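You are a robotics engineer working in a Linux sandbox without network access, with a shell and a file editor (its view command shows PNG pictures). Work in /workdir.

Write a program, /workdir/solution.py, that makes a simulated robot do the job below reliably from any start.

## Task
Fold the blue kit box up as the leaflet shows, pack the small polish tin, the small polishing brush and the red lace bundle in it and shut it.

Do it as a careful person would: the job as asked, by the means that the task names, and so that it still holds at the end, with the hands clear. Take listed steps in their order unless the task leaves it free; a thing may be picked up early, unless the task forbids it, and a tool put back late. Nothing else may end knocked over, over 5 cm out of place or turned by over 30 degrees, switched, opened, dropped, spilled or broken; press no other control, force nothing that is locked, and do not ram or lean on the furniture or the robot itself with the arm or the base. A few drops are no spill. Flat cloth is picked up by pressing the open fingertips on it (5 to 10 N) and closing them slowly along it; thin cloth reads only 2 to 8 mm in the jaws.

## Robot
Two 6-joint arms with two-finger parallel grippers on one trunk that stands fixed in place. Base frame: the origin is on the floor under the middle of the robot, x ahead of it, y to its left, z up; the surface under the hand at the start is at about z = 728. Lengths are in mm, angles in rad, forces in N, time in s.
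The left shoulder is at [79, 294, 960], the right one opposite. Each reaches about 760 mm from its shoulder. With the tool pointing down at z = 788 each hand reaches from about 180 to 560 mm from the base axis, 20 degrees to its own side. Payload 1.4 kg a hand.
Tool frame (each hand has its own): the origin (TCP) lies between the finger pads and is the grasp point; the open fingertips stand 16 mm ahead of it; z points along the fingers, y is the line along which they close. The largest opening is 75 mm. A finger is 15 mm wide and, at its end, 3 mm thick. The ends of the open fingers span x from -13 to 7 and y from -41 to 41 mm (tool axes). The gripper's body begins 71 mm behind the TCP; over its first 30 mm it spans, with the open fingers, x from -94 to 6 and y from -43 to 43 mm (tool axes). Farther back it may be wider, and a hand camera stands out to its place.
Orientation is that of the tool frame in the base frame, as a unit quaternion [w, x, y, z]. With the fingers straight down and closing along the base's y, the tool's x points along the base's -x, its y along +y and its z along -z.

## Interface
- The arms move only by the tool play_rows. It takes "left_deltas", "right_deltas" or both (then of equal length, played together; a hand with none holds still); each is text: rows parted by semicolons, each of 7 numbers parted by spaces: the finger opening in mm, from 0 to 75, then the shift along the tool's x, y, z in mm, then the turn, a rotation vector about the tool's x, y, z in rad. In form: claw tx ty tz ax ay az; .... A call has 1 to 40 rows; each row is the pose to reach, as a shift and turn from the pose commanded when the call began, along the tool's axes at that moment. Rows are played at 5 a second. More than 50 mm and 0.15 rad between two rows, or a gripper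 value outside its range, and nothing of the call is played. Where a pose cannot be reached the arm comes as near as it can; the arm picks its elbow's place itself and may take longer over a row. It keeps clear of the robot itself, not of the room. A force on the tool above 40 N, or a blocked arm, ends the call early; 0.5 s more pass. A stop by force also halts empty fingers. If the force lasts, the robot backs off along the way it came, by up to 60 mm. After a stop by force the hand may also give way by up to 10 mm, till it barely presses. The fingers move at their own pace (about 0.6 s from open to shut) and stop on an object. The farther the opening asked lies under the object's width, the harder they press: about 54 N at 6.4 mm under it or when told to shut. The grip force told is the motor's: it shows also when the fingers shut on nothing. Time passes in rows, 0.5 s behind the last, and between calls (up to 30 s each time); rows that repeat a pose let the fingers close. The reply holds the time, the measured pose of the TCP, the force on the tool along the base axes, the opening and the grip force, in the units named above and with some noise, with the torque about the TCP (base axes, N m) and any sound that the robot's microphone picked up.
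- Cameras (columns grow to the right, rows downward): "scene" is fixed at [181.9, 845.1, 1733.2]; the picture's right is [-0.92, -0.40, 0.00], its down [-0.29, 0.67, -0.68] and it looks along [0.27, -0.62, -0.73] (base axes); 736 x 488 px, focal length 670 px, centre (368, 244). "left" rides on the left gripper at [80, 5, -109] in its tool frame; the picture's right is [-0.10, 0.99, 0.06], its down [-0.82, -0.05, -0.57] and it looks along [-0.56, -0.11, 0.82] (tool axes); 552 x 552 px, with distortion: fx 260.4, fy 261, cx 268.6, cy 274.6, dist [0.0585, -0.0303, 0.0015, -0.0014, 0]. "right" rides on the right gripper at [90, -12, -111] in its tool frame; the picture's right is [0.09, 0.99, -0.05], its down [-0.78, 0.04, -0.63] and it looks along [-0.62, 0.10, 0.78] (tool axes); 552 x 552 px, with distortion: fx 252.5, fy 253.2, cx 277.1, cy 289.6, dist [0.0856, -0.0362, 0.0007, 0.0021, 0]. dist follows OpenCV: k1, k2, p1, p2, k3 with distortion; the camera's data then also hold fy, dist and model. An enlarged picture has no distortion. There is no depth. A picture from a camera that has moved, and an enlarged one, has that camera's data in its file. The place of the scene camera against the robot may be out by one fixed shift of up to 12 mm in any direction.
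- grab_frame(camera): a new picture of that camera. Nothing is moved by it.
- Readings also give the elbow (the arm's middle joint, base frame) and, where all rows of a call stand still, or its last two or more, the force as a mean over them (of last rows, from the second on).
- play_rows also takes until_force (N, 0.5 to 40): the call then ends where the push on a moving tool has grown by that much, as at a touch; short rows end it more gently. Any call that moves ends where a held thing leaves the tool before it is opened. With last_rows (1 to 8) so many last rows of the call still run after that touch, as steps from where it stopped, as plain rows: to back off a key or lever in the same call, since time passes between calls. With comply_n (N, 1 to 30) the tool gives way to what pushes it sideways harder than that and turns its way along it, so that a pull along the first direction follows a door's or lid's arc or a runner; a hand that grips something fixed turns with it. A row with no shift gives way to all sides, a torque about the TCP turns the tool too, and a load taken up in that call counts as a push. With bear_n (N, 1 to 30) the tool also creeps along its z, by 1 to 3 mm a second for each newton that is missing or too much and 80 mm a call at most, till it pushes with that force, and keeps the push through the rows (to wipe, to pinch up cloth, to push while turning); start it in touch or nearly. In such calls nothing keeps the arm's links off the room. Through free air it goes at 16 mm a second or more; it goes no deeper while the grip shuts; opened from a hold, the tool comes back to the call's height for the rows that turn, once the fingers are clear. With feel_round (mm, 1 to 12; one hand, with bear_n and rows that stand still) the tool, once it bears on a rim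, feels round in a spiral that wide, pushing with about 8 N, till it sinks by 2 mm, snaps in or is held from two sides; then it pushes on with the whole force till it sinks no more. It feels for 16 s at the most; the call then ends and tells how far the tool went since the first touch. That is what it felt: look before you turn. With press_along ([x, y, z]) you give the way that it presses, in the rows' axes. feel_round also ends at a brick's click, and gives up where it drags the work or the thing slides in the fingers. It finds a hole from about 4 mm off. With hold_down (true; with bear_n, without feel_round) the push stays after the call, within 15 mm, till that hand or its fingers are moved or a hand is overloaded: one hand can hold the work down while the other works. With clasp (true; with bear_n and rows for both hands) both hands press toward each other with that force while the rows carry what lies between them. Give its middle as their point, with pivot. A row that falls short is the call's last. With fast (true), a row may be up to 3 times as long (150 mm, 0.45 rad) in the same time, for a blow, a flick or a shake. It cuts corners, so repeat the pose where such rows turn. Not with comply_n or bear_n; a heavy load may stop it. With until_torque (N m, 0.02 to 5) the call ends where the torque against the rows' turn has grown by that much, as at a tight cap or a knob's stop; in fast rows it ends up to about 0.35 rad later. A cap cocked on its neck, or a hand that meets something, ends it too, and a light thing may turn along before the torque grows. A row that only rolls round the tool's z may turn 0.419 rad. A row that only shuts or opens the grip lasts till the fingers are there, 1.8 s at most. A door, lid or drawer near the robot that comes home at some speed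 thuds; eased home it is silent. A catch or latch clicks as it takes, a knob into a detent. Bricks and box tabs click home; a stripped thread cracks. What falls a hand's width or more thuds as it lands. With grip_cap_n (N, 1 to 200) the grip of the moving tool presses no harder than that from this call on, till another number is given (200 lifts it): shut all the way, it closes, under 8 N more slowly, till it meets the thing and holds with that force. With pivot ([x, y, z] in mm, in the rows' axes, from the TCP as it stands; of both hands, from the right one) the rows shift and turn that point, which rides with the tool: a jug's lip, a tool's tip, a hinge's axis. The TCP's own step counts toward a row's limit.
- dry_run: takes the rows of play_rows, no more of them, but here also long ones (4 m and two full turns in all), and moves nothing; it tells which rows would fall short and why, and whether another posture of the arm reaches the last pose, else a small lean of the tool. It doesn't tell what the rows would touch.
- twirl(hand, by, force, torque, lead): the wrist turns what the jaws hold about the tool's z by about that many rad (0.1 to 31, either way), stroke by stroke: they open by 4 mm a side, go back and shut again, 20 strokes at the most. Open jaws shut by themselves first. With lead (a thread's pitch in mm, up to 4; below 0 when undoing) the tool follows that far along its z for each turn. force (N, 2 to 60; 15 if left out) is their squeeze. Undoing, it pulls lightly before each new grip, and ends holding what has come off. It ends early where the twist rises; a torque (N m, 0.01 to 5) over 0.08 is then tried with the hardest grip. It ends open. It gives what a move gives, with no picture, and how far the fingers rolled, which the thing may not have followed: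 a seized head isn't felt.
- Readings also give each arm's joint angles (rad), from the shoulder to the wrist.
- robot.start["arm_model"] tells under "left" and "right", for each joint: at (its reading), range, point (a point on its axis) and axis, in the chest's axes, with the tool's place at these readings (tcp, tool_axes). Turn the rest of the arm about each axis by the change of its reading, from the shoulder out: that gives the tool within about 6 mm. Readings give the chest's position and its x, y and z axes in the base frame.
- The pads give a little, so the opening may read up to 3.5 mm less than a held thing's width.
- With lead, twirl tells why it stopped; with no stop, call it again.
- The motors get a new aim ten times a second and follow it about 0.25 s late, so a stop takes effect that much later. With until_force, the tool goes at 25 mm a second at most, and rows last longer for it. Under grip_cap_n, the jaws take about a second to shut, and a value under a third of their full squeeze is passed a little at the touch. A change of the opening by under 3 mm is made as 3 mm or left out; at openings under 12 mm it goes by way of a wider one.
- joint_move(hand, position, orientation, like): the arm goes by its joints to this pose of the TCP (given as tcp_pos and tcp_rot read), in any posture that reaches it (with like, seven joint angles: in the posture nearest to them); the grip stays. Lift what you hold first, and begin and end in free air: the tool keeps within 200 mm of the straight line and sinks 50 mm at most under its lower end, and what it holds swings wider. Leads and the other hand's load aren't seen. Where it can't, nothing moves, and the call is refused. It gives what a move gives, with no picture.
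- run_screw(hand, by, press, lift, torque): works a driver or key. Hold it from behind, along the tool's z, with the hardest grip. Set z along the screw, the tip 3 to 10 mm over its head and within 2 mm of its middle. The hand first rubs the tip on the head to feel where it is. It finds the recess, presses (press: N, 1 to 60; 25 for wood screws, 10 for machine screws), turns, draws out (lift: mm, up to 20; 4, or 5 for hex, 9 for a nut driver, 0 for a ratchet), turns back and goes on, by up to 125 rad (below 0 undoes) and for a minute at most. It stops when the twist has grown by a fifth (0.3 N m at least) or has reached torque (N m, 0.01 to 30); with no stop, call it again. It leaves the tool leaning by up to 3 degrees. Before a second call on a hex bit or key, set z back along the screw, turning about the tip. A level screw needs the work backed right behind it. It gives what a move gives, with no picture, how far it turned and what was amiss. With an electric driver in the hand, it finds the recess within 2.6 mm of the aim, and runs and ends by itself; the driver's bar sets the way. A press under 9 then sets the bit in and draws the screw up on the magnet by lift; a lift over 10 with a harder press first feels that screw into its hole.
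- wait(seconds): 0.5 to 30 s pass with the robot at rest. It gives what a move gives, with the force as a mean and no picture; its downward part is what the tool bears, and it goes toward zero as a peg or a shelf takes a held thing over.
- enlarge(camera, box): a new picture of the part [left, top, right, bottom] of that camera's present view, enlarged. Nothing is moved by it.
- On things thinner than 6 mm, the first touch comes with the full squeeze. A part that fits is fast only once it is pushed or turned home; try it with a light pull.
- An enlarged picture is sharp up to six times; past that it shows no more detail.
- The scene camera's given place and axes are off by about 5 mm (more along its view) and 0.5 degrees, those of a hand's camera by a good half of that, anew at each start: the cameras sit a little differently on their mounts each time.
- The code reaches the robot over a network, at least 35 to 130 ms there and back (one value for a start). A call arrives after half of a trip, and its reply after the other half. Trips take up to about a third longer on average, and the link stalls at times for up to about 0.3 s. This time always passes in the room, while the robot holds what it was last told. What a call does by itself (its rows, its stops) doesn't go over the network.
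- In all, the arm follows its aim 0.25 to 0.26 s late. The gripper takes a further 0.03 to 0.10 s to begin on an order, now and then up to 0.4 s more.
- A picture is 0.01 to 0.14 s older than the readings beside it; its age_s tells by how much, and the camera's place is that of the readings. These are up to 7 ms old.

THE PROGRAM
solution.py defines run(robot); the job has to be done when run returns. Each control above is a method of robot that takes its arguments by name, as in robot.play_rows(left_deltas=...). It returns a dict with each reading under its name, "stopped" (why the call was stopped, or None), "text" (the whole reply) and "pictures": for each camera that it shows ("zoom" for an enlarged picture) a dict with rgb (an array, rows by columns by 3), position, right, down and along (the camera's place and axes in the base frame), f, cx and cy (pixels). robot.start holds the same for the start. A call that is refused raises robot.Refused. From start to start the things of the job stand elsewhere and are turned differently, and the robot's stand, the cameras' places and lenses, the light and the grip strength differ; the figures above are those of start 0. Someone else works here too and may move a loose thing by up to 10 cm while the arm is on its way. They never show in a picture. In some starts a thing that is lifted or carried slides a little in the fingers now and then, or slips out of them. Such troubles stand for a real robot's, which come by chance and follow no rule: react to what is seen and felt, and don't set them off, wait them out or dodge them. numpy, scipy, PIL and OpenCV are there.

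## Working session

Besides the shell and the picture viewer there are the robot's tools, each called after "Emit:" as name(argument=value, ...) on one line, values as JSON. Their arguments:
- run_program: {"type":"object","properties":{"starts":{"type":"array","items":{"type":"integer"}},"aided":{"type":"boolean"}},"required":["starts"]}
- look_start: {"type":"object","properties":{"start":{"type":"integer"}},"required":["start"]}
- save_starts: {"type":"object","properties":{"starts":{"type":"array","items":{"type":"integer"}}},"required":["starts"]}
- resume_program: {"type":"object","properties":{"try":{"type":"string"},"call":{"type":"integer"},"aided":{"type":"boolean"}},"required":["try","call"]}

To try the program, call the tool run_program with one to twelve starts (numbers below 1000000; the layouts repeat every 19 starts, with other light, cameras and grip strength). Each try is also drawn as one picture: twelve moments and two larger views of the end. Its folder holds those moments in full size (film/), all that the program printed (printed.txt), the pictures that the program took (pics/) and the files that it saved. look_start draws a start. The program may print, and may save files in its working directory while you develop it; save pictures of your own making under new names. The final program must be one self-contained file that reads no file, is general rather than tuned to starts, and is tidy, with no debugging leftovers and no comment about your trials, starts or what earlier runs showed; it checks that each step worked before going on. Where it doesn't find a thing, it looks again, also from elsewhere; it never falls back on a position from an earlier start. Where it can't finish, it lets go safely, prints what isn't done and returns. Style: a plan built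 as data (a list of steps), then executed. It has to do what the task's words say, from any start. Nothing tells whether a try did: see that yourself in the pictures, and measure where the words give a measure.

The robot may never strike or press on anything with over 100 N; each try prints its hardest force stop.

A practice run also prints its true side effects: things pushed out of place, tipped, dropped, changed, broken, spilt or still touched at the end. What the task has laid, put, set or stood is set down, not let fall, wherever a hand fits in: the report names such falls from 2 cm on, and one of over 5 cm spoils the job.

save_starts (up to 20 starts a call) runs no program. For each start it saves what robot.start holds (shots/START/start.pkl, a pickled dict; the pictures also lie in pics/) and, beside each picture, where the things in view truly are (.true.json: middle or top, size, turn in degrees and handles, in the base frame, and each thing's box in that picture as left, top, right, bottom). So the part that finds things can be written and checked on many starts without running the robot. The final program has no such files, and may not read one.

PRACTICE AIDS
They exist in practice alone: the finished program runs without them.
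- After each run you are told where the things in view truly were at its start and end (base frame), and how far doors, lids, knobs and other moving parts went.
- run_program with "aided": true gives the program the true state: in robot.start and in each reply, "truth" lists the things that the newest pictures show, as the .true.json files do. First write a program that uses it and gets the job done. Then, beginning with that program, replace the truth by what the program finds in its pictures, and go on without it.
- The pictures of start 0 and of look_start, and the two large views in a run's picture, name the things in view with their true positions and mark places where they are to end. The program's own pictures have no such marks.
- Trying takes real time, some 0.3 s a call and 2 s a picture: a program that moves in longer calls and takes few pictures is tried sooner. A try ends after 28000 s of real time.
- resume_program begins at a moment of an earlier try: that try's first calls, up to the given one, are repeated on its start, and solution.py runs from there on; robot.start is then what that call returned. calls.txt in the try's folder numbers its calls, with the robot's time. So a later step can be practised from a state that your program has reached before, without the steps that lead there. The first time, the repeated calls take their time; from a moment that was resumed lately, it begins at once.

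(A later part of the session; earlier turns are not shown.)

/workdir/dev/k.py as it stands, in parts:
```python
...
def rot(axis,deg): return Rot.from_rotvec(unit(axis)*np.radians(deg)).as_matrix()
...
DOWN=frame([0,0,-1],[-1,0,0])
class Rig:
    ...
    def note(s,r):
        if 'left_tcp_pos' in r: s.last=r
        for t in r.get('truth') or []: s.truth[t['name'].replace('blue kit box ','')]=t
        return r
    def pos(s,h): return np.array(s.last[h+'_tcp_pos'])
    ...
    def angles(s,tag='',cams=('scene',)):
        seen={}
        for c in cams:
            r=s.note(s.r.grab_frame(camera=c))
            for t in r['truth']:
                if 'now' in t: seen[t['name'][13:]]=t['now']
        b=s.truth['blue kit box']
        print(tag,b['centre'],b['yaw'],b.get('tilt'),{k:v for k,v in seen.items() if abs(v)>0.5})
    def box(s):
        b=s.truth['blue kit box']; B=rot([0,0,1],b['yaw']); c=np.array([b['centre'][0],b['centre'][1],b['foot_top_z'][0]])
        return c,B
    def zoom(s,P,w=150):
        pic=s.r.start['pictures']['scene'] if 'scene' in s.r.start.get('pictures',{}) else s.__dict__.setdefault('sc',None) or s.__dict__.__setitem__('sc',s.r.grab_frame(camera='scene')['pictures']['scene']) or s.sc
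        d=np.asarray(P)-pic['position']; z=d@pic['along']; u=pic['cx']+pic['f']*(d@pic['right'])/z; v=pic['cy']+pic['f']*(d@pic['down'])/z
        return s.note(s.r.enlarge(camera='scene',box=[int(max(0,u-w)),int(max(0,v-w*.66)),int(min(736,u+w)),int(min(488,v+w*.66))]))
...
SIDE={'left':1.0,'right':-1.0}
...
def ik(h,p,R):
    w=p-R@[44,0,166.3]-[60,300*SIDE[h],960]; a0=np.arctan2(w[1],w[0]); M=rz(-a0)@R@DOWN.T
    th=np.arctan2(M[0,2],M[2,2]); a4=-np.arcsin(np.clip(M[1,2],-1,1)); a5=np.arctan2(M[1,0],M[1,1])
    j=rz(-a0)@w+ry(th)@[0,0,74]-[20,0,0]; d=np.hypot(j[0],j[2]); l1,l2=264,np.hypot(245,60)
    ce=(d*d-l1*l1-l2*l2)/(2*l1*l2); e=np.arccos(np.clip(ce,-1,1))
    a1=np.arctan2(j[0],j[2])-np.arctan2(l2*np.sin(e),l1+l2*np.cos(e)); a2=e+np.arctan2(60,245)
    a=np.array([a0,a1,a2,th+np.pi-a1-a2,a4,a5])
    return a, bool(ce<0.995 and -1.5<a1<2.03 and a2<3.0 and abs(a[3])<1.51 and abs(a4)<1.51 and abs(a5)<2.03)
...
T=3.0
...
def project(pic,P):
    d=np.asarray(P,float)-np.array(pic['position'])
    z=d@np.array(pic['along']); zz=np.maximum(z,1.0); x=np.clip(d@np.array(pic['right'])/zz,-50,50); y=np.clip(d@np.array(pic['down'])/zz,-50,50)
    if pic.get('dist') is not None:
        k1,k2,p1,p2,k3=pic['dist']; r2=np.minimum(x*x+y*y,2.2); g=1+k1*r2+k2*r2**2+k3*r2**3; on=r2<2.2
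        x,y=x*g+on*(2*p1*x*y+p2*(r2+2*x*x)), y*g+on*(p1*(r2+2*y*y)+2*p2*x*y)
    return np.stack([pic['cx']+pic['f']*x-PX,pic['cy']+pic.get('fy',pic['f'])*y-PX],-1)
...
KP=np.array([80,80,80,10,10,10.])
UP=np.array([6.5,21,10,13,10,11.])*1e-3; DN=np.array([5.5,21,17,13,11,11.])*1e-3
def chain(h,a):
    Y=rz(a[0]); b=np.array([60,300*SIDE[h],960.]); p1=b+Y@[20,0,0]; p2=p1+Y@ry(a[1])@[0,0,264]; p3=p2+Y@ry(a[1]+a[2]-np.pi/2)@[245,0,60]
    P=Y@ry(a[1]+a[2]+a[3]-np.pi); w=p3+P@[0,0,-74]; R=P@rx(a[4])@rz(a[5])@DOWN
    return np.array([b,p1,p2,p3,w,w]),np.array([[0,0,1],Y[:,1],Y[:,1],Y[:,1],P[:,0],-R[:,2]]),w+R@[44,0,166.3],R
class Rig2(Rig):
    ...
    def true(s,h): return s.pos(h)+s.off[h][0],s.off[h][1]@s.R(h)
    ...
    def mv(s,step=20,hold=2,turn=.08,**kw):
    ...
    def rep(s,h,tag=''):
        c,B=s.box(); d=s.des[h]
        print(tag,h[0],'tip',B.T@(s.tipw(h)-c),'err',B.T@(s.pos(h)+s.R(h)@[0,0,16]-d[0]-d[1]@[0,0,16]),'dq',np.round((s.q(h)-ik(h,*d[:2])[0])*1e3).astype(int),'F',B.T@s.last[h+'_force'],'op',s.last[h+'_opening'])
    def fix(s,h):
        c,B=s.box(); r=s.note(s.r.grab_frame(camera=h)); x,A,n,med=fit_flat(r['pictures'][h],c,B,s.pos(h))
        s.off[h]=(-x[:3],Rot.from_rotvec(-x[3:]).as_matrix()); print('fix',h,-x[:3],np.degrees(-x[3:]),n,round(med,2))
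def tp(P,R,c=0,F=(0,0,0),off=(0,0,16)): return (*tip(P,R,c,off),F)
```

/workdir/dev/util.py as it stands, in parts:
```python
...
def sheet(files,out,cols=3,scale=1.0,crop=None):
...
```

Emit:
run_program(starts=[6], aided=true)

```text
start 6: the program ran to its end; ended at 72 s after 54 calls; force stops 0; side effects: kit box is still touched; picture: runs/007_start6/film.png
truly, at the start (base frame, mm): blue kit box middle [394.0, 36.0, 741.0], turned -90.0 degrees; small polish tin middle [453.0, 265.0, 749.0], turned 18.0 degrees; blue kit box inside top [396.0, 36.0, 742.0], turned -90.0 degrees; small polishing brush middle [353.0, 343.0, 750.0], turned 163.0 degrees; red lace bundle middle [319.0, -270.0, 748.0], turned -14.0 degrees; blue kit box right front ear middle [302.0, -83.0, 741.0], turned to -0.0 degrees (shut 90.0, open 0.0); blue kit box wall top middle [279.0, 37.0, 741.0], turned to -0.0 degrees (shut 90.0, open 0.0); blue kit box inner wall middle [254.0, 37.0, 741.0], turned to 0.0 degrees (shut 90.0, open 0.0); blue kit box front wall middle [305.0, 36.0, 741.0], turned to -0.0 degrees (shut 90.0, open 0.0); blue kit box left front ear middle [303.0, 155.0, 741.0], turned to -0.0 degrees (shut 90.0, open 0.0); blue kit box right side middle [393.0, -83.0, 741.0], turned to 0.0 degrees (shut 90.0, open 0.0); blue kit box left side middle [395.0, 155.0, 741.0], turned to 0.0 degrees (shut 90.0, open 0.0); blue kit box left back ear middle [484.0, 154.0, 741.0], turned to 0.0 degrees (shut 90.0, open 0.0); blue kit box right back ear middle [482.0, -84.0, 741.0], turned to 0.0 degrees (shut 90.0, open 0.0); blue kit box back wall middle [483.0, 35.0, 741.0], turned to -0.0 degrees (shut 90.0, open 0.0); blue kit box left lid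 wing middle [571.0, 143.0, 741.0], turned to 0.0 degrees (shut 90.0, open 0.0)
truly, at the end (base frame, mm): blue kit box middle [395.0, 35.0, 741.0], turned -90.0 degrees; small polish tin middle [453.0, 265.0, 749.0], turned 18.0 degrees; blue kit box inside top [397.0, 35.0, 742.0], turned -90.0 degrees; small polishing brush middle [353.0, 343.0, 750.0], turned 163.0 degrees; red lace bundle middle [319.0, -270.0, 748.0], turned -14.0 degrees; blue kit box right side middle [395.0, -85.0, 741.0], turned to 0.5 degrees (shut 90.0, open 0.0); blue kit box back wall middle [485.0, 34.0, 741.0], turned to 0.0 degrees (shut 90.0, open 0.0); blue kit box front wall middle [306.0, 35.0, 741.0], turned to 0.0 degrees (shut 90.0, open 0.0); blue kit box right front ear middle [303.0, -84.0, 741.0], turned to -0.0 degrees (shut 90.0, open 0.0); blue kit box left side middle [396.0, 154.0, 741.0], turned to 0.0 degrees (shut 90.0, open 0.0); blue kit box right back ear middle [483.0, -85.0, 741.0], turned to 0.0 degrees (shut 90.0, open 0.0); blue kit box wall top middle [280.0, 35.0, 741.0], turned to -0.0 degrees (shut 90.0, open 0.0); blue kit box left back ear middle [485.0, 153.0, 741.0], turned to 0.0 degrees (shut 90.0, open 0.0); blue kit box left front ear middle [304.0, 154.0, 741.0], turned to 0.0 degrees (shut 90.0, open 0.0); blue kit box inner wall middle [255.0, 36.0, 741.0], turned to -0.0 degrees (shut 90.0, open 0.0); blue kit box lid middle [569.0, 34.0, 741.0], turned to -0.0 degrees (shut 90.0, open 0.0)
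truly, parts that move: blue kit box right front ear turns from 90 (shut) to 0 (open) degrees: -0 at the start, -0 to -0 on the way, -0 at the end; blue kit box wall top turns from 90 (shut) to 0 (open) degrees: -0 at the start, -0 to -0 on the way, -0 at the end; blue kit box inner wall turns from 90 (shut) to 0 (open) degrees: 0 at the start, 0 to 0 on the way, -0 at the end; blue kit box front wall turns from 90 (shut) to 0 (open) degrees: -0 at the start, -0 to -0 on the way, 0 at the end; blue kit box left front ear turns from 90 (shut) to 0 (open) degrees: -0 at the start, -0 to -0 on the way, 0 at the end; blue kit box right side turns from 90 (shut) to 0 (open) degrees: 0 at the start, 0 to 5.4 on the way, 0.5 at the end; blue kit box left side turns from 90 (shut) to 0 (open) degrees: 0 at the start, 0 to 0 on the way, 0 at the end; blue kit box left back ear turns from 90 (shut) to 0 (open) degrees: 0 at the start, 0 to 0 on the way, 0 at the end
fix left [-1.8  2.3 -1.3] [ 0.4 -4.  -2. ] 190 0.25
 l tip [-12.    1.    2.8] err [-1.   2.  -0.2] dq [ 4  5 -9  6  0  1] F [-2.2 -5.7  9.6] op 0.0
 l tip [-12.2   0.4   1.7] err [-1.2  1.4 -1.2] dq [  4  10 -14  13   2   1] F [-3.  -4.9 15. ] op 0.0
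===== 10 75 3
fix right [ 4.3 -2.4 -0.2] [-1.2 -1.9  1. ] 152 0.28
down [158.7   0.9   0.7]
in [143.4  -1.5   1.3]
up [142.9  -1.    6.5]
lift [395.0, 35.0, 741.0] -90.0 0 {'right side': 5.1}
rel [395.0, 35.0, 741.0] -90.0 0 {'right side': 0.6}
===== 25 50 3
fix right [ 3.5 -3.2 -2. ] [-1.5 -2.   0.6] 192 0.27
down [157.4  -1.4   0.6]
in [144.3   2.8   0.7]
up [130.9   1.2  15.3]
lift [395.0, 35.0, 741.0] -90.0 0 {'right side': 1.1}
rel [395.0, 35.0, 741.0] -90.0 0 {'right side': 1.1}
===== 40 50 3
fix right [ 3.1 -2.8 -3.7] [-1.6 -1.9  0.4] 201 0.24
down [157.2  -2.6   0.2]
in [144.    2.3   0.3]
up [134.6   1.   14.5]
lift [395.0, 35.0, 741.0] -90.0 0 {}
rel [395.0, 35.0, 741.0] -90.0 0 {}
===== 15 0 3
fix right [ 3.6 -3.3 -0.7] [-1.5 -1.9  0.9] 147 0.17
down [155.5  -0.8   0.7]
in [142.9   1.4   1.2]
up [128.6   2.   13.7]
lift [395.0, 35.0, 741.0] -90.0 0 {'right side': 1.1}
rel [395.0, 35.0, 741.0] -90.0 0 {'right side': 1.1}
===== 25 50 6
fix right [ 3.4 -3.3 -2.3] [-1.5 -2.   0.7] 196 0.27
down [157.4  -3.3  -0.2]
in [143.    1.6   1. ]
up [142.8   1.6   5.4]
lift [395.0, 35.0, 741.0] -90.0 0 {'right side': 5.4}
rel [395.0, 35.0, 741.0] -90.0 0 {}
```

```bash
cd /workdir/dev; cat >> mv1.py <<'EOF'
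def push(g,h):
    q=g.q(h); tau=KP*(ik(h,*g.cmd[h][:2])[0]-q-(UP-DN)/2-(UP+DN)/2*g.s[h]); P,A,p,R=chain(h,q); J=np.cross(A,p+R@[0,0,16]-P)/1000
    w=1/(KP*(UP+DN)); return np.linalg.lstsq(J*w[:,None],tau*w,rcond=None)[0]
EOF
cat lib0.py kin0.py vis0.py mv1.py > k.py
cat > e4.py <<'EOF'
def run(robot):
    g=Rig2(robot); c,B=g.box(); W=lambda x,y,z: c+B@np.array([x,y,z],float); V=lambda *v:B@np.array(v,float)
    RL=rot([1,0,0],-30)@DOWN
    g.mv(left=[tp(W(-30,0,50),RL)],right=[tp(W(170,0,80),rot([1,0,0],20)@DOWN,75)],hold=4); g.fix('left')
    g.mv(left=[tp(W(-30,0,3),RL),tp(W(-30,0,3),RL,0,(0,0,-15))],step=8); g.rep('left')
    def arc(a,r,R,op,F,off,Ft=0):
        a=np.radians(a); u=np.array([np.cos(a),0,np.sin(a)]); t=np.array([-np.sin(a),0,np.cos(a)]); return tp(W(*(np.array([96.5,0,1])+r*u)),R,op,V(*(-F*u+Ft*t)),off)
    lean,op,F=15,50,8
    R=rot([1,0,0],lean)@DOWN; off=(0,-op/2 if op else 3,16)
    g.mv(right=[tp(W(160,0,60),R,op,off=off),tp(W(155,0,15),R,op,off=off)],hold=4); g.fix('right')
    g.mv(right=[tp(W(150,0,1),R,op,off=off),tp(W(150,0,1),R,op,(0,0,-2),off=off)],step=5); 
    fin=lambda: B.T@(g.true('right')[0]+g.true('right')[1]@off-c)
    g.mv(right=[tp(W(143,0,1),R,op,V(-1,0,-2),off=off),tp(W(143,0,1),R,op,V(-F,0,-1),off=off)],step=4); print('in',fin())
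    for a in (3,6,10,15,20,30,40,50):
        g.mv(right=[arc(a,46,R,op,F,off,min(3,a/3))],step=2); print(a,fin(),B.T@push(g,'right'),end=''); g.angles('')
    g.zoom(W(130,0,10),50)
    g.mv(right=[arc(50,46,R,op,0,off),tp(W(130,0,70),R,op,off=off)],step=5); g.angles('rel')
    robot.wait(seconds=10); g.angles('10s')
    op=0; off=(0,3,16); R=rot([1,0,0],40)@DOWN
    g.mv(right=[tp(W(165,0,70),R,op,off=off),tp(W(165,0,5),R,op,off=off),tp(W(135,0,5),R,op,off=off)],step=10)
    last=20
    for top in (70,100,130,160):
        for a in range(last,top+1,15):
            g.mv(right=[arc(a-7,35,R,op,0,off),arc(a,35,R,op,0,off)],step=3); print(a,fin(),B.T@push(g,'right'),end=''); g.angles('')
        g.mv(right=[arc(b,35,R,op,0,off) for b in range(top,19,-10)],step=5); g.angles('rel'); last=top-30
        g.mv(right=[arc(b,35,R,op,0,off) for b in range(20,last,10)],step=5)
    g.mv(right=[arc(b,35,R,op,0,off) for b in range(last,19,-10)],step=5); g.angles('rel')
    robot.wait(seconds=30); g.angles('30s'); g.zoom(W(130,0,10),50)
EOF
cat k.py e4.py > ../solution.py
```

```text
(no output)
```

Emit:
run_program(starts=[6], aided=true)

```text
start 6: the program ran to its end; ended at 157 s after 84 calls; force stops 0; side effects: kit box is still touched; picture: runs/008_start6/film.png
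truly, at the start (base frame, mm): blue kit box middle [394.0, 36.0, 741.0], turned -90.0 degrees; small polish tin middle [453.0, 265.0, 749.0], turned 18.0 degrees; blue kit box inside top [396.0, 36.0, 742.0], turned -90.0 degrees; small polishing brush middle [353.0, 343.0, 750.0], turned 163.0 degrees; red lace bundle middle [319.0, -270.0, 748.0], turned -14.0 degrees; blue kit box right front ear middle [302.0, -83.0, 741.0], turned to -0.0 degrees (shut 90.0, open 0.0); blue kit box wall top middle [279.0, 37.0, 741.0], turned to -0.0 degrees (shut 90.0, open 0.0); blue kit box inner wall middle [254.0, 37.0, 741.0], turned to 0.0 degrees (shut 90.0, open 0.0); blue kit box front wall middle [305.0, 36.0, 741.0], turned to -0.0 degrees (shut 90.0, open 0.0); blue kit box left front ear middle [303.0, 155.0, 741.0], turned to -0.0 degrees (shut 90.0, open 0.0); blue kit box right side middle [393.0, -83.0, 741.0], turned to 0.0 degrees (shut 90.0, open 0.0); blue kit box left side middle [395.0, 155.0, 741.0], turned to 0.0 degrees (shut 90.0, open 0.0); blue kit box left back ear middle [484.0, 154.0, 741.0], turned to 0.0 degrees (shut 90.0, open 0.0); blue kit box right back ear middle [482.0, -84.0, 741.0], turned to 0.0 degrees (shut 90.0, open 0.0); blue kit box back wall middle [483.0, 35.0, 741.0], turned to -0.0 degrees (shut 90.0, open 0.0); blue kit box left lid wing middle [571.0, 143.0, 741.0], turned to 0.0 degrees (shut 90.0, open 0.0)
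truly, at the end (base frame, mm): blue kit box middle [396.0, 35.0, 741.0], turned -91.0 degrees; small polish tin middle [453.0, 265.0, 749.0], turned 18.0 degrees; blue kit box inside top [398.0, 35.0, 742.0], turned -91.0 degrees; small polishing brush middle [353.0, 343.0, 750.0], turned 163.0 degrees; red lace bundle middle [319.0, -270.0, 748.0], turned -14.0 degrees; blue kit box right side middle [395.0, -84.0, 741.0], turned to 0.0 degrees (shut 90.0, open 0.0); blue kit box left side middle [397.0, 154.0, 741.0], turned to 0.0 degrees (shut 90.0, open 0.0); blue kit box right front ear middle [303.0, -83.0, 741.0], turned to 0.0 degrees (shut 90.0, open 0.0); blue kit box back wall middle [485.0, 34.0, 741.0], turned to 0.0 degrees (shut 90.0, open 0.0); blue kit box front wall middle [307.0, 36.0, 741.0], turned to 0.0 degrees (shut 90.0, open 0.0); blue kit box right back ear middle [484.0, -85.0, 741.0], turned to 0.1 degrees (shut 90.0, open 0.0); blue kit box left back ear middle [486.0, 153.0, 741.0], turned to 0.0 degrees (shut 90.0, open 0.0); blue kit box wall top middle [281.0, 36.0, 741.0], turned to -0.0 degrees (shut 90.0, open 0.0); blue kit box left front ear middle [305.0, 155.0, 741.0], turned to -0.0 degrees (shut 90.0, open 0.0); blue kit box inner wall middle [255.0, 37.0, 741.0], turned to -0.0 degrees (shut 90.0, open 0.0); blue kit box lid middle [569.0, 34.0, 741.0], turned to -0.0 degrees (shut 90.0, open 0.0)
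truly, parts that move: blue kit box right front ear turns from 90 (shut) to 0 (open) degrees: -0 at the start, -0 to -0 on the way, 0 at the end; blue kit box wall top turns from 90 (shut) to 0 (open) degrees: -0 at the start, -0 to -0 on the way, -0 at the end; blue kit box inner wall turns from 90 (shut) to 0 (open) degrees: 0 at the start, 0 to 0 on the way, -0 at the end; blue kit box front wall turns from 90 (shut) to 0 (open) degrees: -0 at the start, -0 to -0 on the way, 0 at the end; blue kit box left front ear turns from 90 (shut) to 0 (open) degrees: -0 at the start, -0 to -0 on the way, -0 at the end; blue kit box right side turns from 90 (shut) to 0 (open) degrees: 0 at the start, 0 to 14.1 on the way, 0 at the end; blue kit box left side turns from 90 (shut) to 0 (open) degrees: 0 at the start, 0 to 0 on the way, 0 at the end; blue kit box left back ear turns from 90 (shut) to 0 (open) degrees: 0 at the start, 0 to 0 on the way, 0 at the end
 [-2.   2.3 -1.1] [ 0.5 -4.  -2. ] 228 0.25
 l tip [-33.4   0.6   1.6] err [-1.4  2.6 -1.5] dq [ 3  5 -7  0  4  2] F [-0.3 -2.5 17.6] op 0.0
fix right [ 4.6 -3.  -0.1] [-1.3 -1.9  0.8] 166 0.24
in [142.3   2.2   2. ]
3 [142.2   2.7   3.2] [-8.2 -0.1  0.7] [396.0, 34.0, 741.0] -90.0 0 {}
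6 [141.7   2.8   4.1] [-8.1 -0.1  1.6] [396.0, 34.0, 741.0] -90.0 0 {'right side': 1.0}
10 [141.3   2.6   7.2] [-8.3 -0.2  2. ] [396.0, 34.0, 741.0] -90.0 0 {'right side': 4.9}
15 [141.1   2.8   8.8] [-8.4 -0.4  1.4] [396.0, 35.0, 741.0] -90.0 0 {'right side': 6.6}
20 [140.8   2.7  10.9] [-8.2 -0.6  1.3] [396.0, 35.0, 741.0] -90.0 0 {'right side': 9.3}
30 [139.4   2.3  14.6] [-8.  -0.8  0.6] [396.0, 35.0, 741.0] -90.0 0 {'right side': 14.1}
40 [95.1  4.4 35. ] [-0.5  0.6  1.6] [396.0, 35.0, 741.0] -90.0 0 {}
50 [93.   4.9 37.4] [-0.6  0.1 -1. ] [396.0, 35.0, 741.0] -90.0 0 {}
rel [396.0, 35.0, 741.0] -90.0 0 {}
10s [396.0, 35.0, 741.0] -90.0 0 {}
20 [142.1   0.7   6. ] [-4.3 -0.1 -1.2] [396.0, 35.0, 741.0] -90.0 0 {}
35 [128.6  -1.3  16.4] [-0.   0.4  2.1] [396.0, 35.0, 741.0] -90.0 0 {}
50 [122.3  -0.6  24. ] [-0.   0.1  1.9] [396.0, 35.0, 741.0] -90.0 0 {}
65 [114.6   2.3  30.4] [-0.7 -0.1  0.8] [396.0, 35.0, 741.0] -90.0 0 {}
rel [396.0, 35.0, 741.0] -90.0 0 {}
40 [125.9  -1.3  22. ] [-1.3  0.3 -0.8] [396.0, 35.0, 741.0] -90.0 0 {}
55 [116.6  -0.7  28.6] [0.1 0.4 0.2] [396.0, 35.0, 741.0] -90.0 0 {}
70 [107.8   1.4  34.4] [-0.1 -0.  -0.4] [396.0, 35.0, 741.0] -90.0 0 {}
85 [98.7  1.  35.2] [ 0.4 -0.   0.3] [396.0, 35.0, 741.0] -90.0 0 {}
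100 [88.9  2.7 37.1] [ 0.1 -0.  -0.3] [396.0, 35.0, 741.0] -90.0 0 {}
rel [396.0, 35.0, 741.0] -90.0 0 {}
70 [108.1   2.8  34.4] [-0.6 -0.  -0.9] [396.0, 35.0, 741.0] -90.0 0 {}
85 [97.5  3.4 35.7] [ 0.9 -0.6  0.3] [396.0, 35.0, 741.0] -90.0 0 {}
100 [89.4  2.8 36.2] [ 0.2 -0.5 -0.6] [396.0, 35.0, 741.0] -90.0 0 {}
115 [80.4  1.3 34.2] [ 0.5 -0.2 -0.1] [396.0, 35.0, 741.0] -90.0 0 {}
130 [74.   0.9 29.4] [-0.3 -0.4 -0.8] [396.0, 35.0, 741.0] -90.0 0 {}
rel [396.0, 35.0, 741.0] -90.0 0 {}
100 [89.2  2.4 35.1] [ 0.8 -0.6  0.2] [396.0, 35.0, 741.0] -91.0 0 {}
115 [81.1  0.3 33.6] [ 0.1 -0.2 -0.5] [396.0, 35.0, 741.0] -91.0 0 {}
130 [72.4  0.5 27.7] [ 0.7 -0.2  0.1] [396.0, 35.0, 741.0] -91.0 0 {}
145 [66.6  0.6 22.4] [ 0.  -0.1 -0.5] [396.0, 35.0, 741.0] -91.0 0 {}
160 [63.3  1.  14.4] [-0.2  0.  -0.7] [396.0, 35.0, 741.0] -91.0 0 {}
rel [396.0, 35.0, 741.0] -91.0 0 {}
rel [396.0, 35.0, 741.0] -91.0 0 {}
30s [396.0, 35.0, 741.0] -91.0 0 {}
```

```bash
cd /workdir/dev; cat > e4.py <<'EOF'
def run(robot):
    g=Rig2(robot); c,B=g.box(); W=lambda x,y,z: c+B@np.array([x,y,z],float); V=lambda *v:B@np.array(v,float)
    RL=rot([1,0,0],-30)@DOWN
    def ang(): g.note(robot.grab_frame(camera='scene')); return g.truth['right side']['now']
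    g.mv(left=[tp(W(-30,0,50),RL)],right=[tp(W(170,0,80),rot([1,0,0],20)@DOWN,75)],hold=4); g.fix('left')
    g.mv(left=[tp(W(-30,0,3),RL),tp(W(-30,0,3),RL,0,(0,0,-15))],step=8)
    def arc(a,r,R,op,F,off,Ft=0):
        a=np.radians(a); u=np.array([np.cos(a),0,np.sin(a)]); t=np.array([-np.sin(a),0,np.cos(a)]); return tp(W(*(np.array([96.5,0,1])+r*u)),R,op,V(*(-F*u+Ft*t)),off)
    fin=lambda: B.T@(g.true('right')[0]+g.true('right')[1]@off-c)
    for lean,op,F in [(15,50,7),(0,50,7),(25,50,7)]:
        R=rot([1,0,0],lean)@DOWN; off=(0,-op/2 if op else 3,16)
        if lean==0: R=rot([1,0,0],5)@DOWN; op=75; off=(0,-37.5,16)
        g.mv(right=[tp(W(160,0,60),R,op,off=off),tp(W(155,0,15),R,op,off=off)],hold=4); g.fix('right')
        g.mv(right=[tp(W(150,0,1),R,op,off=off),tp(W(150,0,0),R,op,(0,0,-3),off=off)],step=5); 
        g.mv(right=[tp(W(143,0,0),R,op,V(-2,0,-3),off=off),tp(W(143,0,0),R,op,V(-F,0,-3),off=off)],step=4); print('in',fin())
        g.mv(right=[arc(a,46,R,op,F,off,2.5) for a in (3,10,20)],step=4,hold=0); print(fin(),B.T@push(g,'right'),ang())
        g.mv(right=[arc(20,46,R,op,0,off),arc(20,55,R,op,0,off)],step=5); print('rel',ang())
        robot.wait(seconds=10); a=ang(); print('10s',a)
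        if a>6: break
    op=0; off=(0,3,16); R=rot([1,0,0],45)@DOWN
    g.mv(right=[tp(W(165,0,70),R,op,off=off),tp(W(165,0,4),R,op,off=off),tp(W(140,0,4),R,op,(0,0,-1),off=off),tp(W(130,0,4),R,op,off=off)],step=10)
    last=20
    for top in (70,100,130,160):
        for a in (top-30,top):
            g.mv(right=[arc(b,35,R,op,0,off) for b in range(last,a+1,10)],step=3); last=a; print(a,fin(),B.T@push(g,'right'),ang())
        g.mv(right=[arc(b,35,R,op,0,off) for b in range(top,19,-10)],step=5); print('rel',ang()); last=20
    robot.wait(seconds=30); print('30s',ang()); g.zoom(W(130,0,10),50)
EOF
cat k.py e4.py > ../solution.py
```

```text
(no output)
```

Emit:
run_program(starts=[6], aided=true)

```text
start 6: the program ran to its end; ended at 166 s after 61 calls; force stops 0; side effects: kit box is still touched; picture: runs/009_start6/film.png
truly, at the start (base frame, mm): blue kit box middle [394.0, 36.0, 741.0], turned -90.0 degrees; small polish tin middle [453.0, 265.0, 749.0], turned 18.0 degrees; blue kit box inside top [396.0, 36.0, 742.0], turned -90.0 degrees; small polishing brush middle [353.0, 343.0, 750.0], turned 163.0 degrees; red lace bundle middle [319.0, -270.0, 748.0], turned -14.0 degrees; blue kit box right front ear middle [302.0, -83.0, 741.0], turned to -0.0 degrees (shut 90.0, open 0.0); blue kit box wall top middle [279.0, 37.0, 741.0], turned to -0.0 degrees (shut 90.0, open 0.0); blue kit box inner wall middle [254.0, 37.0, 741.0], turned to 0.0 degrees (shut 90.0, open 0.0); blue kit box front wall middle [305.0, 36.0, 741.0], turned to -0.0 degrees (shut 90.0, open 0.0); blue kit box left front ear middle [303.0, 155.0, 741.0], turned to -0.0 degrees (shut 90.0, open 0.0); blue kit box right side middle [393.0, -83.0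, 741.0], turned to 0.0 degrees (shut 90.0, open 0.0); blue kit box left side middle [395.0, 155.0, 741.0], turned to 0.0 degrees (shut 90.0, open 0.0); blue kit box left back ear middle [484.0, 154.0, 741.0], turned to 0.0 degrees (shut 90.0, open 0.0); blue kit box right back ear middle [482.0, -84.0, 741.0], turned to 0.0 degrees (shut 90.0, open 0.0); blue kit box back wall middle [483.0, 35.0, 741.0], turned to -0.0 degrees (shut 90.0, open 0.0); blue kit box left lid wing middle [571.0, 143.0, 741.0], turned to 0.0 degrees (shut 90.0, open 0.0)
truly, at the end (base frame, mm): blue kit box middle [395.0, 36.0, 741.0], turned -90.0 degrees; small polish tin middle [453.0, 265.0, 749.0], turned 18.0 degrees; blue kit box inside top [396.0, 36.0, 742.0], turned -90.0 degrees; small polishing brush middle [353.0, 343.0, 750.0], turned 163.0 degrees; red lace bundle middle [319.0, -270.0, 748.0], turned -14.0 degrees; blue kit box right side middle [394.0, -84.0, 741.0], turned to 0.0 degrees (shut 90.0, open 0.0); blue kit box left side middle [395.0, 155.0, 741.0], turned to 0.0 degrees (shut 90.0, open 0.0); blue kit box right front ear middle [302.0, -83.0, 741.0], turned to 0.0 degrees (shut 90.0, open 0.0); blue kit box right back ear middle [482.0, -84.0, 741.0], turned to 0.0 degrees (shut 90.0, open 0.0); blue kit box back wall middle [484.0, 35.0, 741.0], turned to 0.0 degrees (shut 90.0, open 0.0); blue kit box front wall middle [305.0, 36.0, 741.0], turned to -0.0 degrees (shut 90.0, open 0.0); blue kit box left back ear middle [484.0, 154.0, 741.0], turned to 0.0 degrees (shut 90.0, open 0.0); blue kit box wall top middle [279.0, 37.0, 741.0], turned to -0.0 degrees (shut 90.0, open 0.0); blue kit box left front ear middle [304.0, 155.0, 741.0], turned to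 -0.0 degrees (shut 90.0, open 0.0); blue kit box inner wall middle [254.0, 37.0, 741.0], turned to 0.0 degrees (shut 90.0, open 0.0); blue kit box lid middle [568.0, 34.0, 741.0], turned to -0.0 degrees (shut 90.0, open 0.0)
truly, parts that move: blue kit box right front ear turns from 90 (shut) to 0 (open) degrees: -0 at the start, -0 to -0 on the way, 0 at the end; blue kit box wall top turns from 90 (shut) to 0 (open) degrees: -0 at the start, -0 to -0 on the way, -0 at the end; blue kit box inner wall turns from 90 (shut) to 0 (open) degrees: 0 at the start, 0 to 0 on the way, 0 at the end; blue kit box front wall turns from 90 (shut) to 0 (open) degrees: -0 at the start, -0 to -0 on the way, -0 at the end; blue kit box left front ear turns from 90 (shut) to 0 (open) degrees: -0 at the start, -0 to -0 on the way, -0 at the end; blue kit box right side turns from 90 (shut) to 0 (open) degrees: 0 at the start, 0 to 10.6 on the way, 0 at the end; blue kit box left side turns from 90 (shut) to 0 (open) degrees: 0 at the start, 0 to 0 on the way, 0 at the end; blue kit box left back ear turns from 90 (shut) to 0 (open) degrees: 0 at the start, 0 to 0 on the way, 0 at the end
fix left [-2.   2.3 -1.1] [ 0.5 -4.  -2. ] 228 0.25
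fix right [ 4.1 -2.5 -0.1] [-1.3 -2.   0.9] 168 0.2
in [141.    2.7   1.8]
[139.7   3.1  10.7] [-7.1 -0.5  0.6] 9.4
rel -0.0
10s 0.0
fix right [ 4.1 -2.4 -0.2] [-1.1 -2.   1.1] 142 0.28
in [141.3   1.7   0.6]
[140.    2.    8.8] [-7.  -0.3  1.8] 8.4
rel 0.1
10s 0.1
fix right [ 3.6 -3.3 -2. ] [-1.5 -2.   0.7] 192 0.26
in [142.1   2.5   0.9]
[140.4   2.9  10.8] [-6.7 -0.9  0.8] 10.6
rel -0.0
10s 0.0
40 [127.7  -3.4  17.7] [-0.5  0.3  1.4] -0.0
70 [110.3   2.2  30.8] [-0.2 -0.3  0.8] -0.0
rel 0.0
70 [107.3   1.3  33.3] [ 0.2 -0.2 -0.3] 0.0
100 [90.3  1.9 34.2] [-0.1 -0.7 -0.5] 0.0
rel 0.0
100 [88.6  4.3 36. ] [ 0.7 -0.7  0. ] 0.0
130 [72.9  1.9 29.3] [-0.  -0.1 -0.4] 0.0
rel 0.0
130 [73.2  1.4 29.5] [-0.1 -0.1 -0.4] 0.0
160 [62.7  0.9 13.2] [ 0.2 -0.1 -0.2] 0.0
rel 0.0
30s 0.0
```

```bash
cd /workdir/dev; cat > e4.py <<'EOF'
def run(robot):
    g=Rig2(robot); c,B=g.box(); W=lambda x,y,z: c+B@np.array([x,y,z],float); V=lambda *v:B@np.array(v,float)
    RL=rot([1,0,0],-30)@DOWN
    def ang(): g.note(robot.grab_frame(camera='scene')); return g.truth['right side']['now']
    g.mv(left=[tp(W(-30,0,50),RL)],right=[tp(W(170,0,80),rot([1,0,0],20)@DOWN,75)],hold=4); g.fix('left')
    g.mv(left=[tp(W(-30,0,3),RL),tp(W(-30,0,3),RL,0,(0,0,-18))],step=8)
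    def arc(a,r,R,op,F,off,Ft=0):
        a=np.radians(a); u=np.array([np.cos(a),0,np.sin(a)]); t=np.array([-np.sin(a),0,np.cos(a)]); return tp(W(*(np.array([96.5,0,1])+r*u)),R,op,V(*(-F*u+Ft*t)),off)
    fin=lambda: B.T@(g.true('right')[0]+g.true('right')[1]@off-c)
    def spy():
        pic=robot.grab_frame(camera='left')['pictures']['left']; P=W(*fin()); p=g.pos('left'); o=g.off['left']
        u,v=project(pic,p+o[1].T@(P-p-o[0])); u=np.clip(u,40,512); robot.enlarge(camera='left',box=[int(u-40),int(v-40),int(u+40),int(v+40)])
    for lean,op,F,k in [(5,75,10,0),(15,0,10,.7),(30,40,10,.5)]:
        R=rot([1,0,0],lean)@DOWN; off=(0,-op/2 if op else 3,16)
        g.mv(right=[tp(W(160,0,60),R,op,off=off),tp(W(155,0,15),R,op,off=off)],hold=4); g.fix('right')
        g.mv(right=[tp(W(150,0,1),R,op,off=off),tp(W(150,0,0),R,op,(0,0,-4),off=off)],step=5); 
        g.mv(right=[tp(W(142,0,0),R,op,V(-2,0,-4),off=off),tp(W(142,0,0),R,op,V(-F,0,-4),off=off)],step=4); print('in',fin()); spy()
        for a in (5,10,15,20,25,30,35,40,50):
            Ra=rot([1,0,0],-a*k)@R
            g.mv(right=[arc(a,45,Ra,op,F,off,min(4,1.5+a/8))],step=4,hold=0); n=ang(); print(a,fin(),B.T@push(g,'right'),n)
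            if a==15: spy()
            if n<1 and a>10: break
        g.mv(right=[arc(a,46,Ra,op,0,off),arc(a,55,Ra,op,0,off)],step=5); print('rel',ang())
        robot.wait(seconds=10); a=ang(); print('10s',a)
        if a>6: break
    else: return
    op=0; off=(0,3,16); R=rot([1,0,0],45)@DOWN
    g.mv(right=[tp(W(165,0,70),R,op,off=off),tp(W(165,0,4),R,op,off=off),tp(W(140,0,4),R,op,(0,0,-1),off=off),tp(W(130,0,4),R,op,off=off)],step=10)
    last=20
    for top in (70,100,130,160):
        for a in (top-30,top):
            g.mv(right=[arc(b,35,R,op,0,off) for b in range(last,a+1,10)],step=3); last=a; print(a,fin(),B.T@push(g,'right'),ang())
        g.mv(right=[arc(b,35,R,op,0,off) for b in range(top,19,-10)],step=5); print('rel',ang()); last=20
    robot.wait(seconds=30); print('30s',ang()); g.zoom(W(130,0,10),50)
EOF
cat k.py e4.py > ../solution.py
```

```text
(no output)
```

Emit:
run_program(starts=[6], aided=true)

```text
start 6: the program ran to its end; ended at 87 s after 63 calls; force stops 0; side effects: kit box is still touched; picture: runs/010_start6/film.png
truly, at the start (base frame, mm): blue kit box middle [394.0, 36.0, 741.0], turned -90.0 degrees; small polish tin middle [453.0, 265.0, 749.0], turned 18.0 degrees; blue kit box inside top [396.0, 36.0, 742.0], turned -90.0 degrees; small polishing brush middle [353.0, 343.0, 750.0], turned 163.0 degrees; red lace bundle middle [319.0, -270.0, 748.0], turned -14.0 degrees; blue kit box right front ear middle [302.0, -83.0, 741.0], turned to -0.0 degrees (shut 90.0, open 0.0); blue kit box wall top middle [279.0, 37.0, 741.0], turned to -0.0 degrees (shut 90.0, open 0.0); blue kit box inner wall middle [254.0, 37.0, 741.0], turned to 0.0 degrees (shut 90.0, open 0.0); blue kit box front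 wall middle [305.0, 36.0, 741.0], turned to -0.0 degrees (shut 90.0, open 0.0); blue kit box left front ear middle [303.0, 155.0, 741.0], turned to -0.0 degrees (shut 90.0, open 0.0); blue kit box right side middle [393.0, -83.0, 741.0], turned to 0.0 degrees (shut 90.0, open 0.0); blue kit box left side middle [395.0, 155.0, 741.0], turned to 0.0 degrees (shut 90.0, open 0.0); blue kit box left back ear middle [484.0, 154.0, 741.0], turned to 0.0 degrees (shut 90.0, open 0.0); blue kit box right back ear middle [482.0, -84.0, 741.0], turned to 0.0 degrees (shut 90.0, open 0.0); blue kit box back wall middle [483.0, 35.0, 741.0], turned to -0.0 degrees (shut 90.0, open 0.0); blue kit box left lid wing middle [571.0, 143.0, 741.0], turned to 0.0 degrees (shut 90.0, open 0.0)
truly, at the end (base frame, mm): blue kit box middle [396.0, 41.0, 741.0], turned -91.0 degrees; small polish tin middle [453.0, 265.0, 749.0], turned 18.0 degrees; blue kit box inside top [398.0, 41.0, 742.0], turned -91.0 degrees; small polishing brush middle [353.0, 343.0, 750.0], turned 163.0 degrees; red lace bundle middle [319.0, -270.0, 748.0], turned -14.0 degrees; blue kit box right side middle [394.0, -78.0, 741.0], turned to 0.0 degrees (shut 90.0, open 0.0); blue kit box left side middle [398.0, 160.0, 741.0], turned to 0.0 degrees (shut 90.0, open 0.0); blue kit box right front ear middle [302.0, -76.0, 741.0], turned to 0.0 degrees (shut 90.0, open 0.0); blue kit box back wall middle [485.0, 39.0, 741.0], turned to 0.0 degrees (shut 90.0, open 0.0); blue kit box front wall middle [307.0, 42.0, 741.0], turned to 0.0 degrees (shut 90.0, open 0.0); blue kit box right back ear middle [483.0, -80.0, 741.0], turned to 0.1 degrees (shut 90.0, open 0.0); blue kit box left back ear middle [487.0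, 158.0, 741.0], turned to 0.0 degrees (shut 90.0, open 0.0); blue kit box wall top middle [281.0, 43.0, 741.0], turned to -0.0 degrees (shut 90.0, open 0.0); blue kit box left front ear middle [307.0, 162.0, 741.0], turned to 0.0 degrees (shut 90.0, open 0.0); blue kit box inner wall middle [256.0, 43.0, 741.0], turned to -0.0 degrees (shut 90.0, open 0.0); blue kit box lid middle [569.0, 38.0, 741.0], turned to -0.0 degrees (shut 90.0, open 0.0)
truly, parts that move: blue kit box right front ear turns from 90 (shut) to 0 (open) degrees: -0 at the start, -0 to -0 on the way, 0 at the end; blue kit box wall top turns from 90 (shut) to 0 (open) degrees: -0 at the start, -0 to -0 on the way, -0 at the end; blue kit box inner wall turns from 90 (shut) to 0 (open) degrees: 0 at the start, 0 to 0 on the way, -0 at the end; blue kit box front wall turns from 90 (shut) to 0 (open) degrees: -0 at the start, -0 to -0 on the way, 0 at the end; blue kit box left front ear turns from 90 (shut) to 0 (open) degrees: -0 at the start, -0 to -0 on the way, 0 at the end; blue kit box right side turns from 90 (shut) to 0 (open) degrees: 0 at the start, 0 to 11.9 on the way, 0 at the end; blue kit box left side turns from 90 (shut) to 0 (open) degrees: 0 at the start, 0 to 0 on the way, 0 at the end; blue kit box left back ear turns from 90 (shut) to 0 (open) degrees: 0 at the start, 0 to 0 on the way, 0 at the end
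fix left [-2.   2.3 -1.1] [ 0.5 -4.  -2. ] 228 0.25
fix right [ 4.3 -2.6  0.2] [-1.1 -2.   1. ] 140 0.29
in [140.9   1.1   0.9]
5 [140.2   1.7   2.7] [-10.   -0.2   1.3] 0.0
10 [139.9   1.7   3.8] [-10.   -0.2   2.1] 1.5
15 [139.6   1.7   7.7] [-10.2  -0.3   1.8] 6.5
20 [139.    1.8   8.8] [-10.3  -0.4   2.3] 7.7
25 [139.1   1.6  10.2] [-10.2  -0.6   1.9] 9.7
30 [134.8   0.9  12.7] [-9.7 -0.4  2. ] 0.0
rel 0.0
10s 0.0
fix right [ 2.8 -3.8  0.3] [-1.6 -1.9  0.4] 144 0.2
in [135.7   3.5   2.9]
5 [134.8   3.5   7.4] [-9.2 -0.5 -0.9] 4.8
10 [89.2  6.2 22.6] [-0.3  0.9  5.3] 0.1
15 [78.9 10.1 30.2] [0.3 0.  0. ] 0.1
rel 0.1
10s 0.1
fix right [ 2.2 -3.  -2.3] [-1.6 -2.   0.2] 203 0.25
in [136.4   5.5   1.2]
5 [107.3   1.3  18.1] [-1.5  0.7  4.1] -0.0
10 [92.1  5.6 30.4] [-0.4 -0.1 -1.1] -0.0
15 [88.   5.6 33.7] [0.5 0.  0. ] -0.0
rel -0.0
10s 0.0
```

```bash
cd /workdir/dev; python3 -c "
from util import *
import glob
f=sorted(glob.glob('../runs/010_start6/pics/*zoom.png'))+sorted(glob.glob('../runs/007_start6/pics/*zoom.png'))[:4:2]
ims=[(255*(np.array(Image.open(x).convert('RGB'))/255.)**.6).astype(np.uint8) for x in f]
sheet(ims,'/tmp/a.png',3,.9)"
```

```text
(no output)
```

View /tmp/a.png

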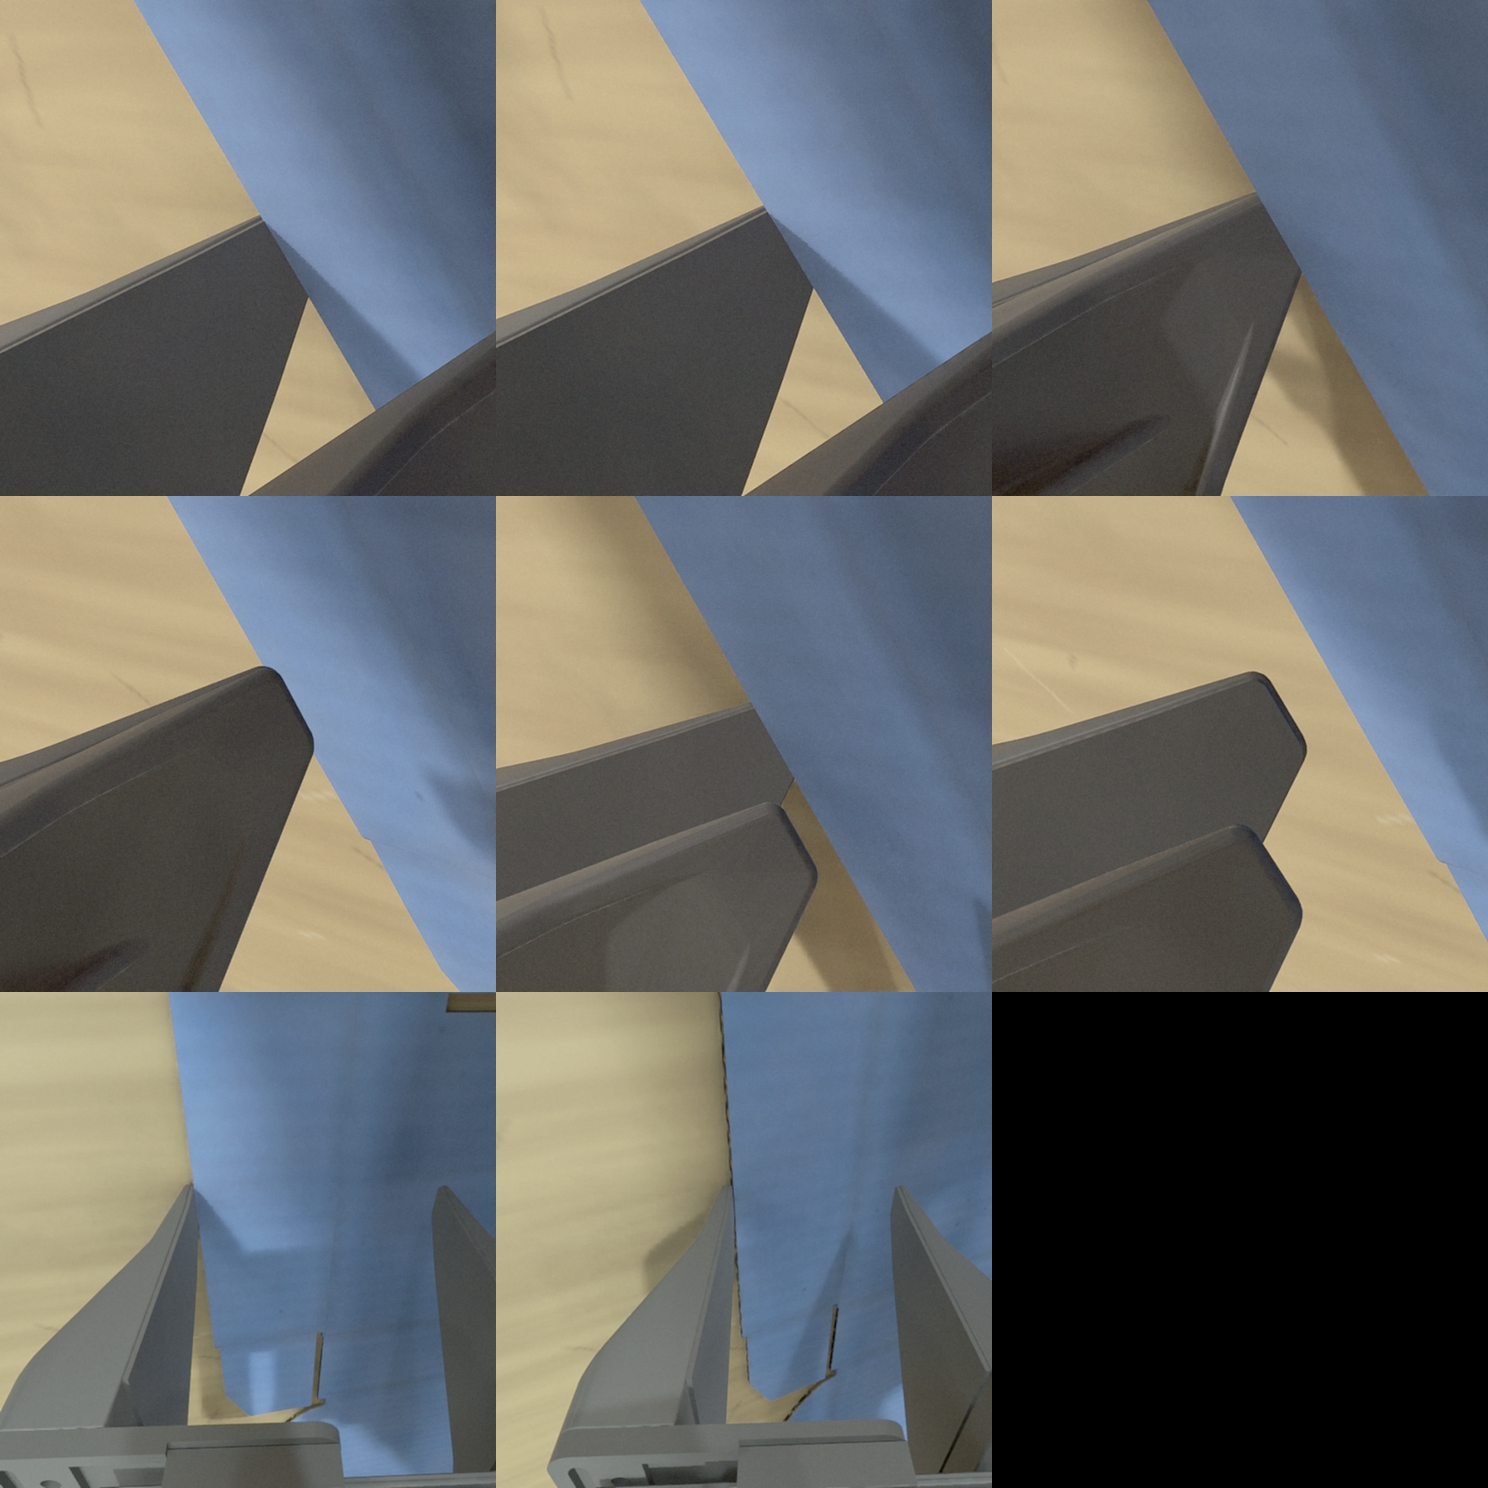

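```bash
cd /workdir/dev
cat > e5.py <<'EOF'
def run(robot):
    g=Rig2(robot); c,B=g.box(); W=lambda x,y,z: c+B@np.array([x,y,z],float); V=lambda *v:B@np.array(v,float)
    def ang(): g.note(robot.grab_frame(camera='scene')); return [g.truth[n]['now'] for n in ('front wall','wall top','inner wall')]
    RL=rot([1,0,0],-35)@rot([0,0,1],-70)@DOWN
    g.mv(left=[tp(W(0,30,50),RL)],right=[tp(W(170,0,80),rot([1,0,0],20)@DOWN,75)],hold=4); g.fix('left')
    g.mv(left=[tp(W(0,30,3),RL),tp(W(0,30,3),RL,0,(0,0,-15))],step=8)
    def arc(a,r,R,op,F,off,Ft=0):
        a=np.radians(a); u=np.array([0,-np.cos(a),np.sin(a)]); t=np.array([0,np.sin(a),np.cos(a)]); return tp(W(*(np.array([10,-66.5,1])+r*u)),R,op,V(*(-F*u+Ft*t)),off)
    fin=lambda: B.T@(g.true('right')[0]+g.true('right')[1]@off-c)
    for lean,op,F,k in [(15,50,5,0),(10,75,4,0)]:
        R=rot([0,1,0],-lean)@rot([0,0,1],90)@DOWN; off=(0,op/2,16)
        g.mv(right=[tp(W(10,-175,60),R,op,off=off),tp(W(10,-170,15),R,op,off=off)],hold=4); g.fix('right')
        g.mv(right=[tp(W(10,-168,1),R,op,off=off),tp(W(10,-168,0),R,op,(0,0,-4),off=off)],step=5); 
        g.mv(right=[tp(W(10,-161,0),R,op,V(0,2,-4),off=off),tp(W(10,-161,0),R,op,V(0,F,-4),off=off)],step=4); print('in',fin())
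        for a in (3,6,10,15,20,25,30,40,50,60):
            g.mv(right=[arc(a,94,R,op,F,off,min(1.5,.5+a/15))],step=4,hold=0); n=ang(); print(a,fin(),B.T@push(g,'right'),n)
            if n[0]<1 and a>10: break
        g.mv(right=[arc(a,94,R,op,0,off),arc(a,110,R,op,0,off)],step=5); print('rel',ang())
        robot.wait(seconds=10); a=ang(); print('10s',a)
        if a[0]>6: break
    else: return
    op=0; off=(0,-2,16); R=rot([0,1,0],-30)@rot([0,0,1],90)@DOWN
    g.mv(right=[arc(60,120,R,0,0,off),arc(30,120,R,0,0,off),arc(10,115,R,0,0,off),arc(10,85,R,0,0,off),arc(30,40,R,0,0,off)],step=10)
    last=30
    for top in (70,100,130,150):
        for a in (top-30,top):
            g.mv(right=[arc(b,35,R,op,0,off) for b in range(last,a+1,10)],step=3); last=a; print(a,fin(),B.T@push(g,'right'),ang())
        g.mv(right=[arc(b,35,R,op,0,off) for b in range(top,29,-10)]+[arc(10,85,R,0,0,off)],step=5); print('rel',ang()); last=30
    robot.wait(seconds=30); print('30s',ang()); g.zoom(W(0,-80,10),80)
EOF
cat k.py e5.py > ../solution.py
```

```text
(no output)
```

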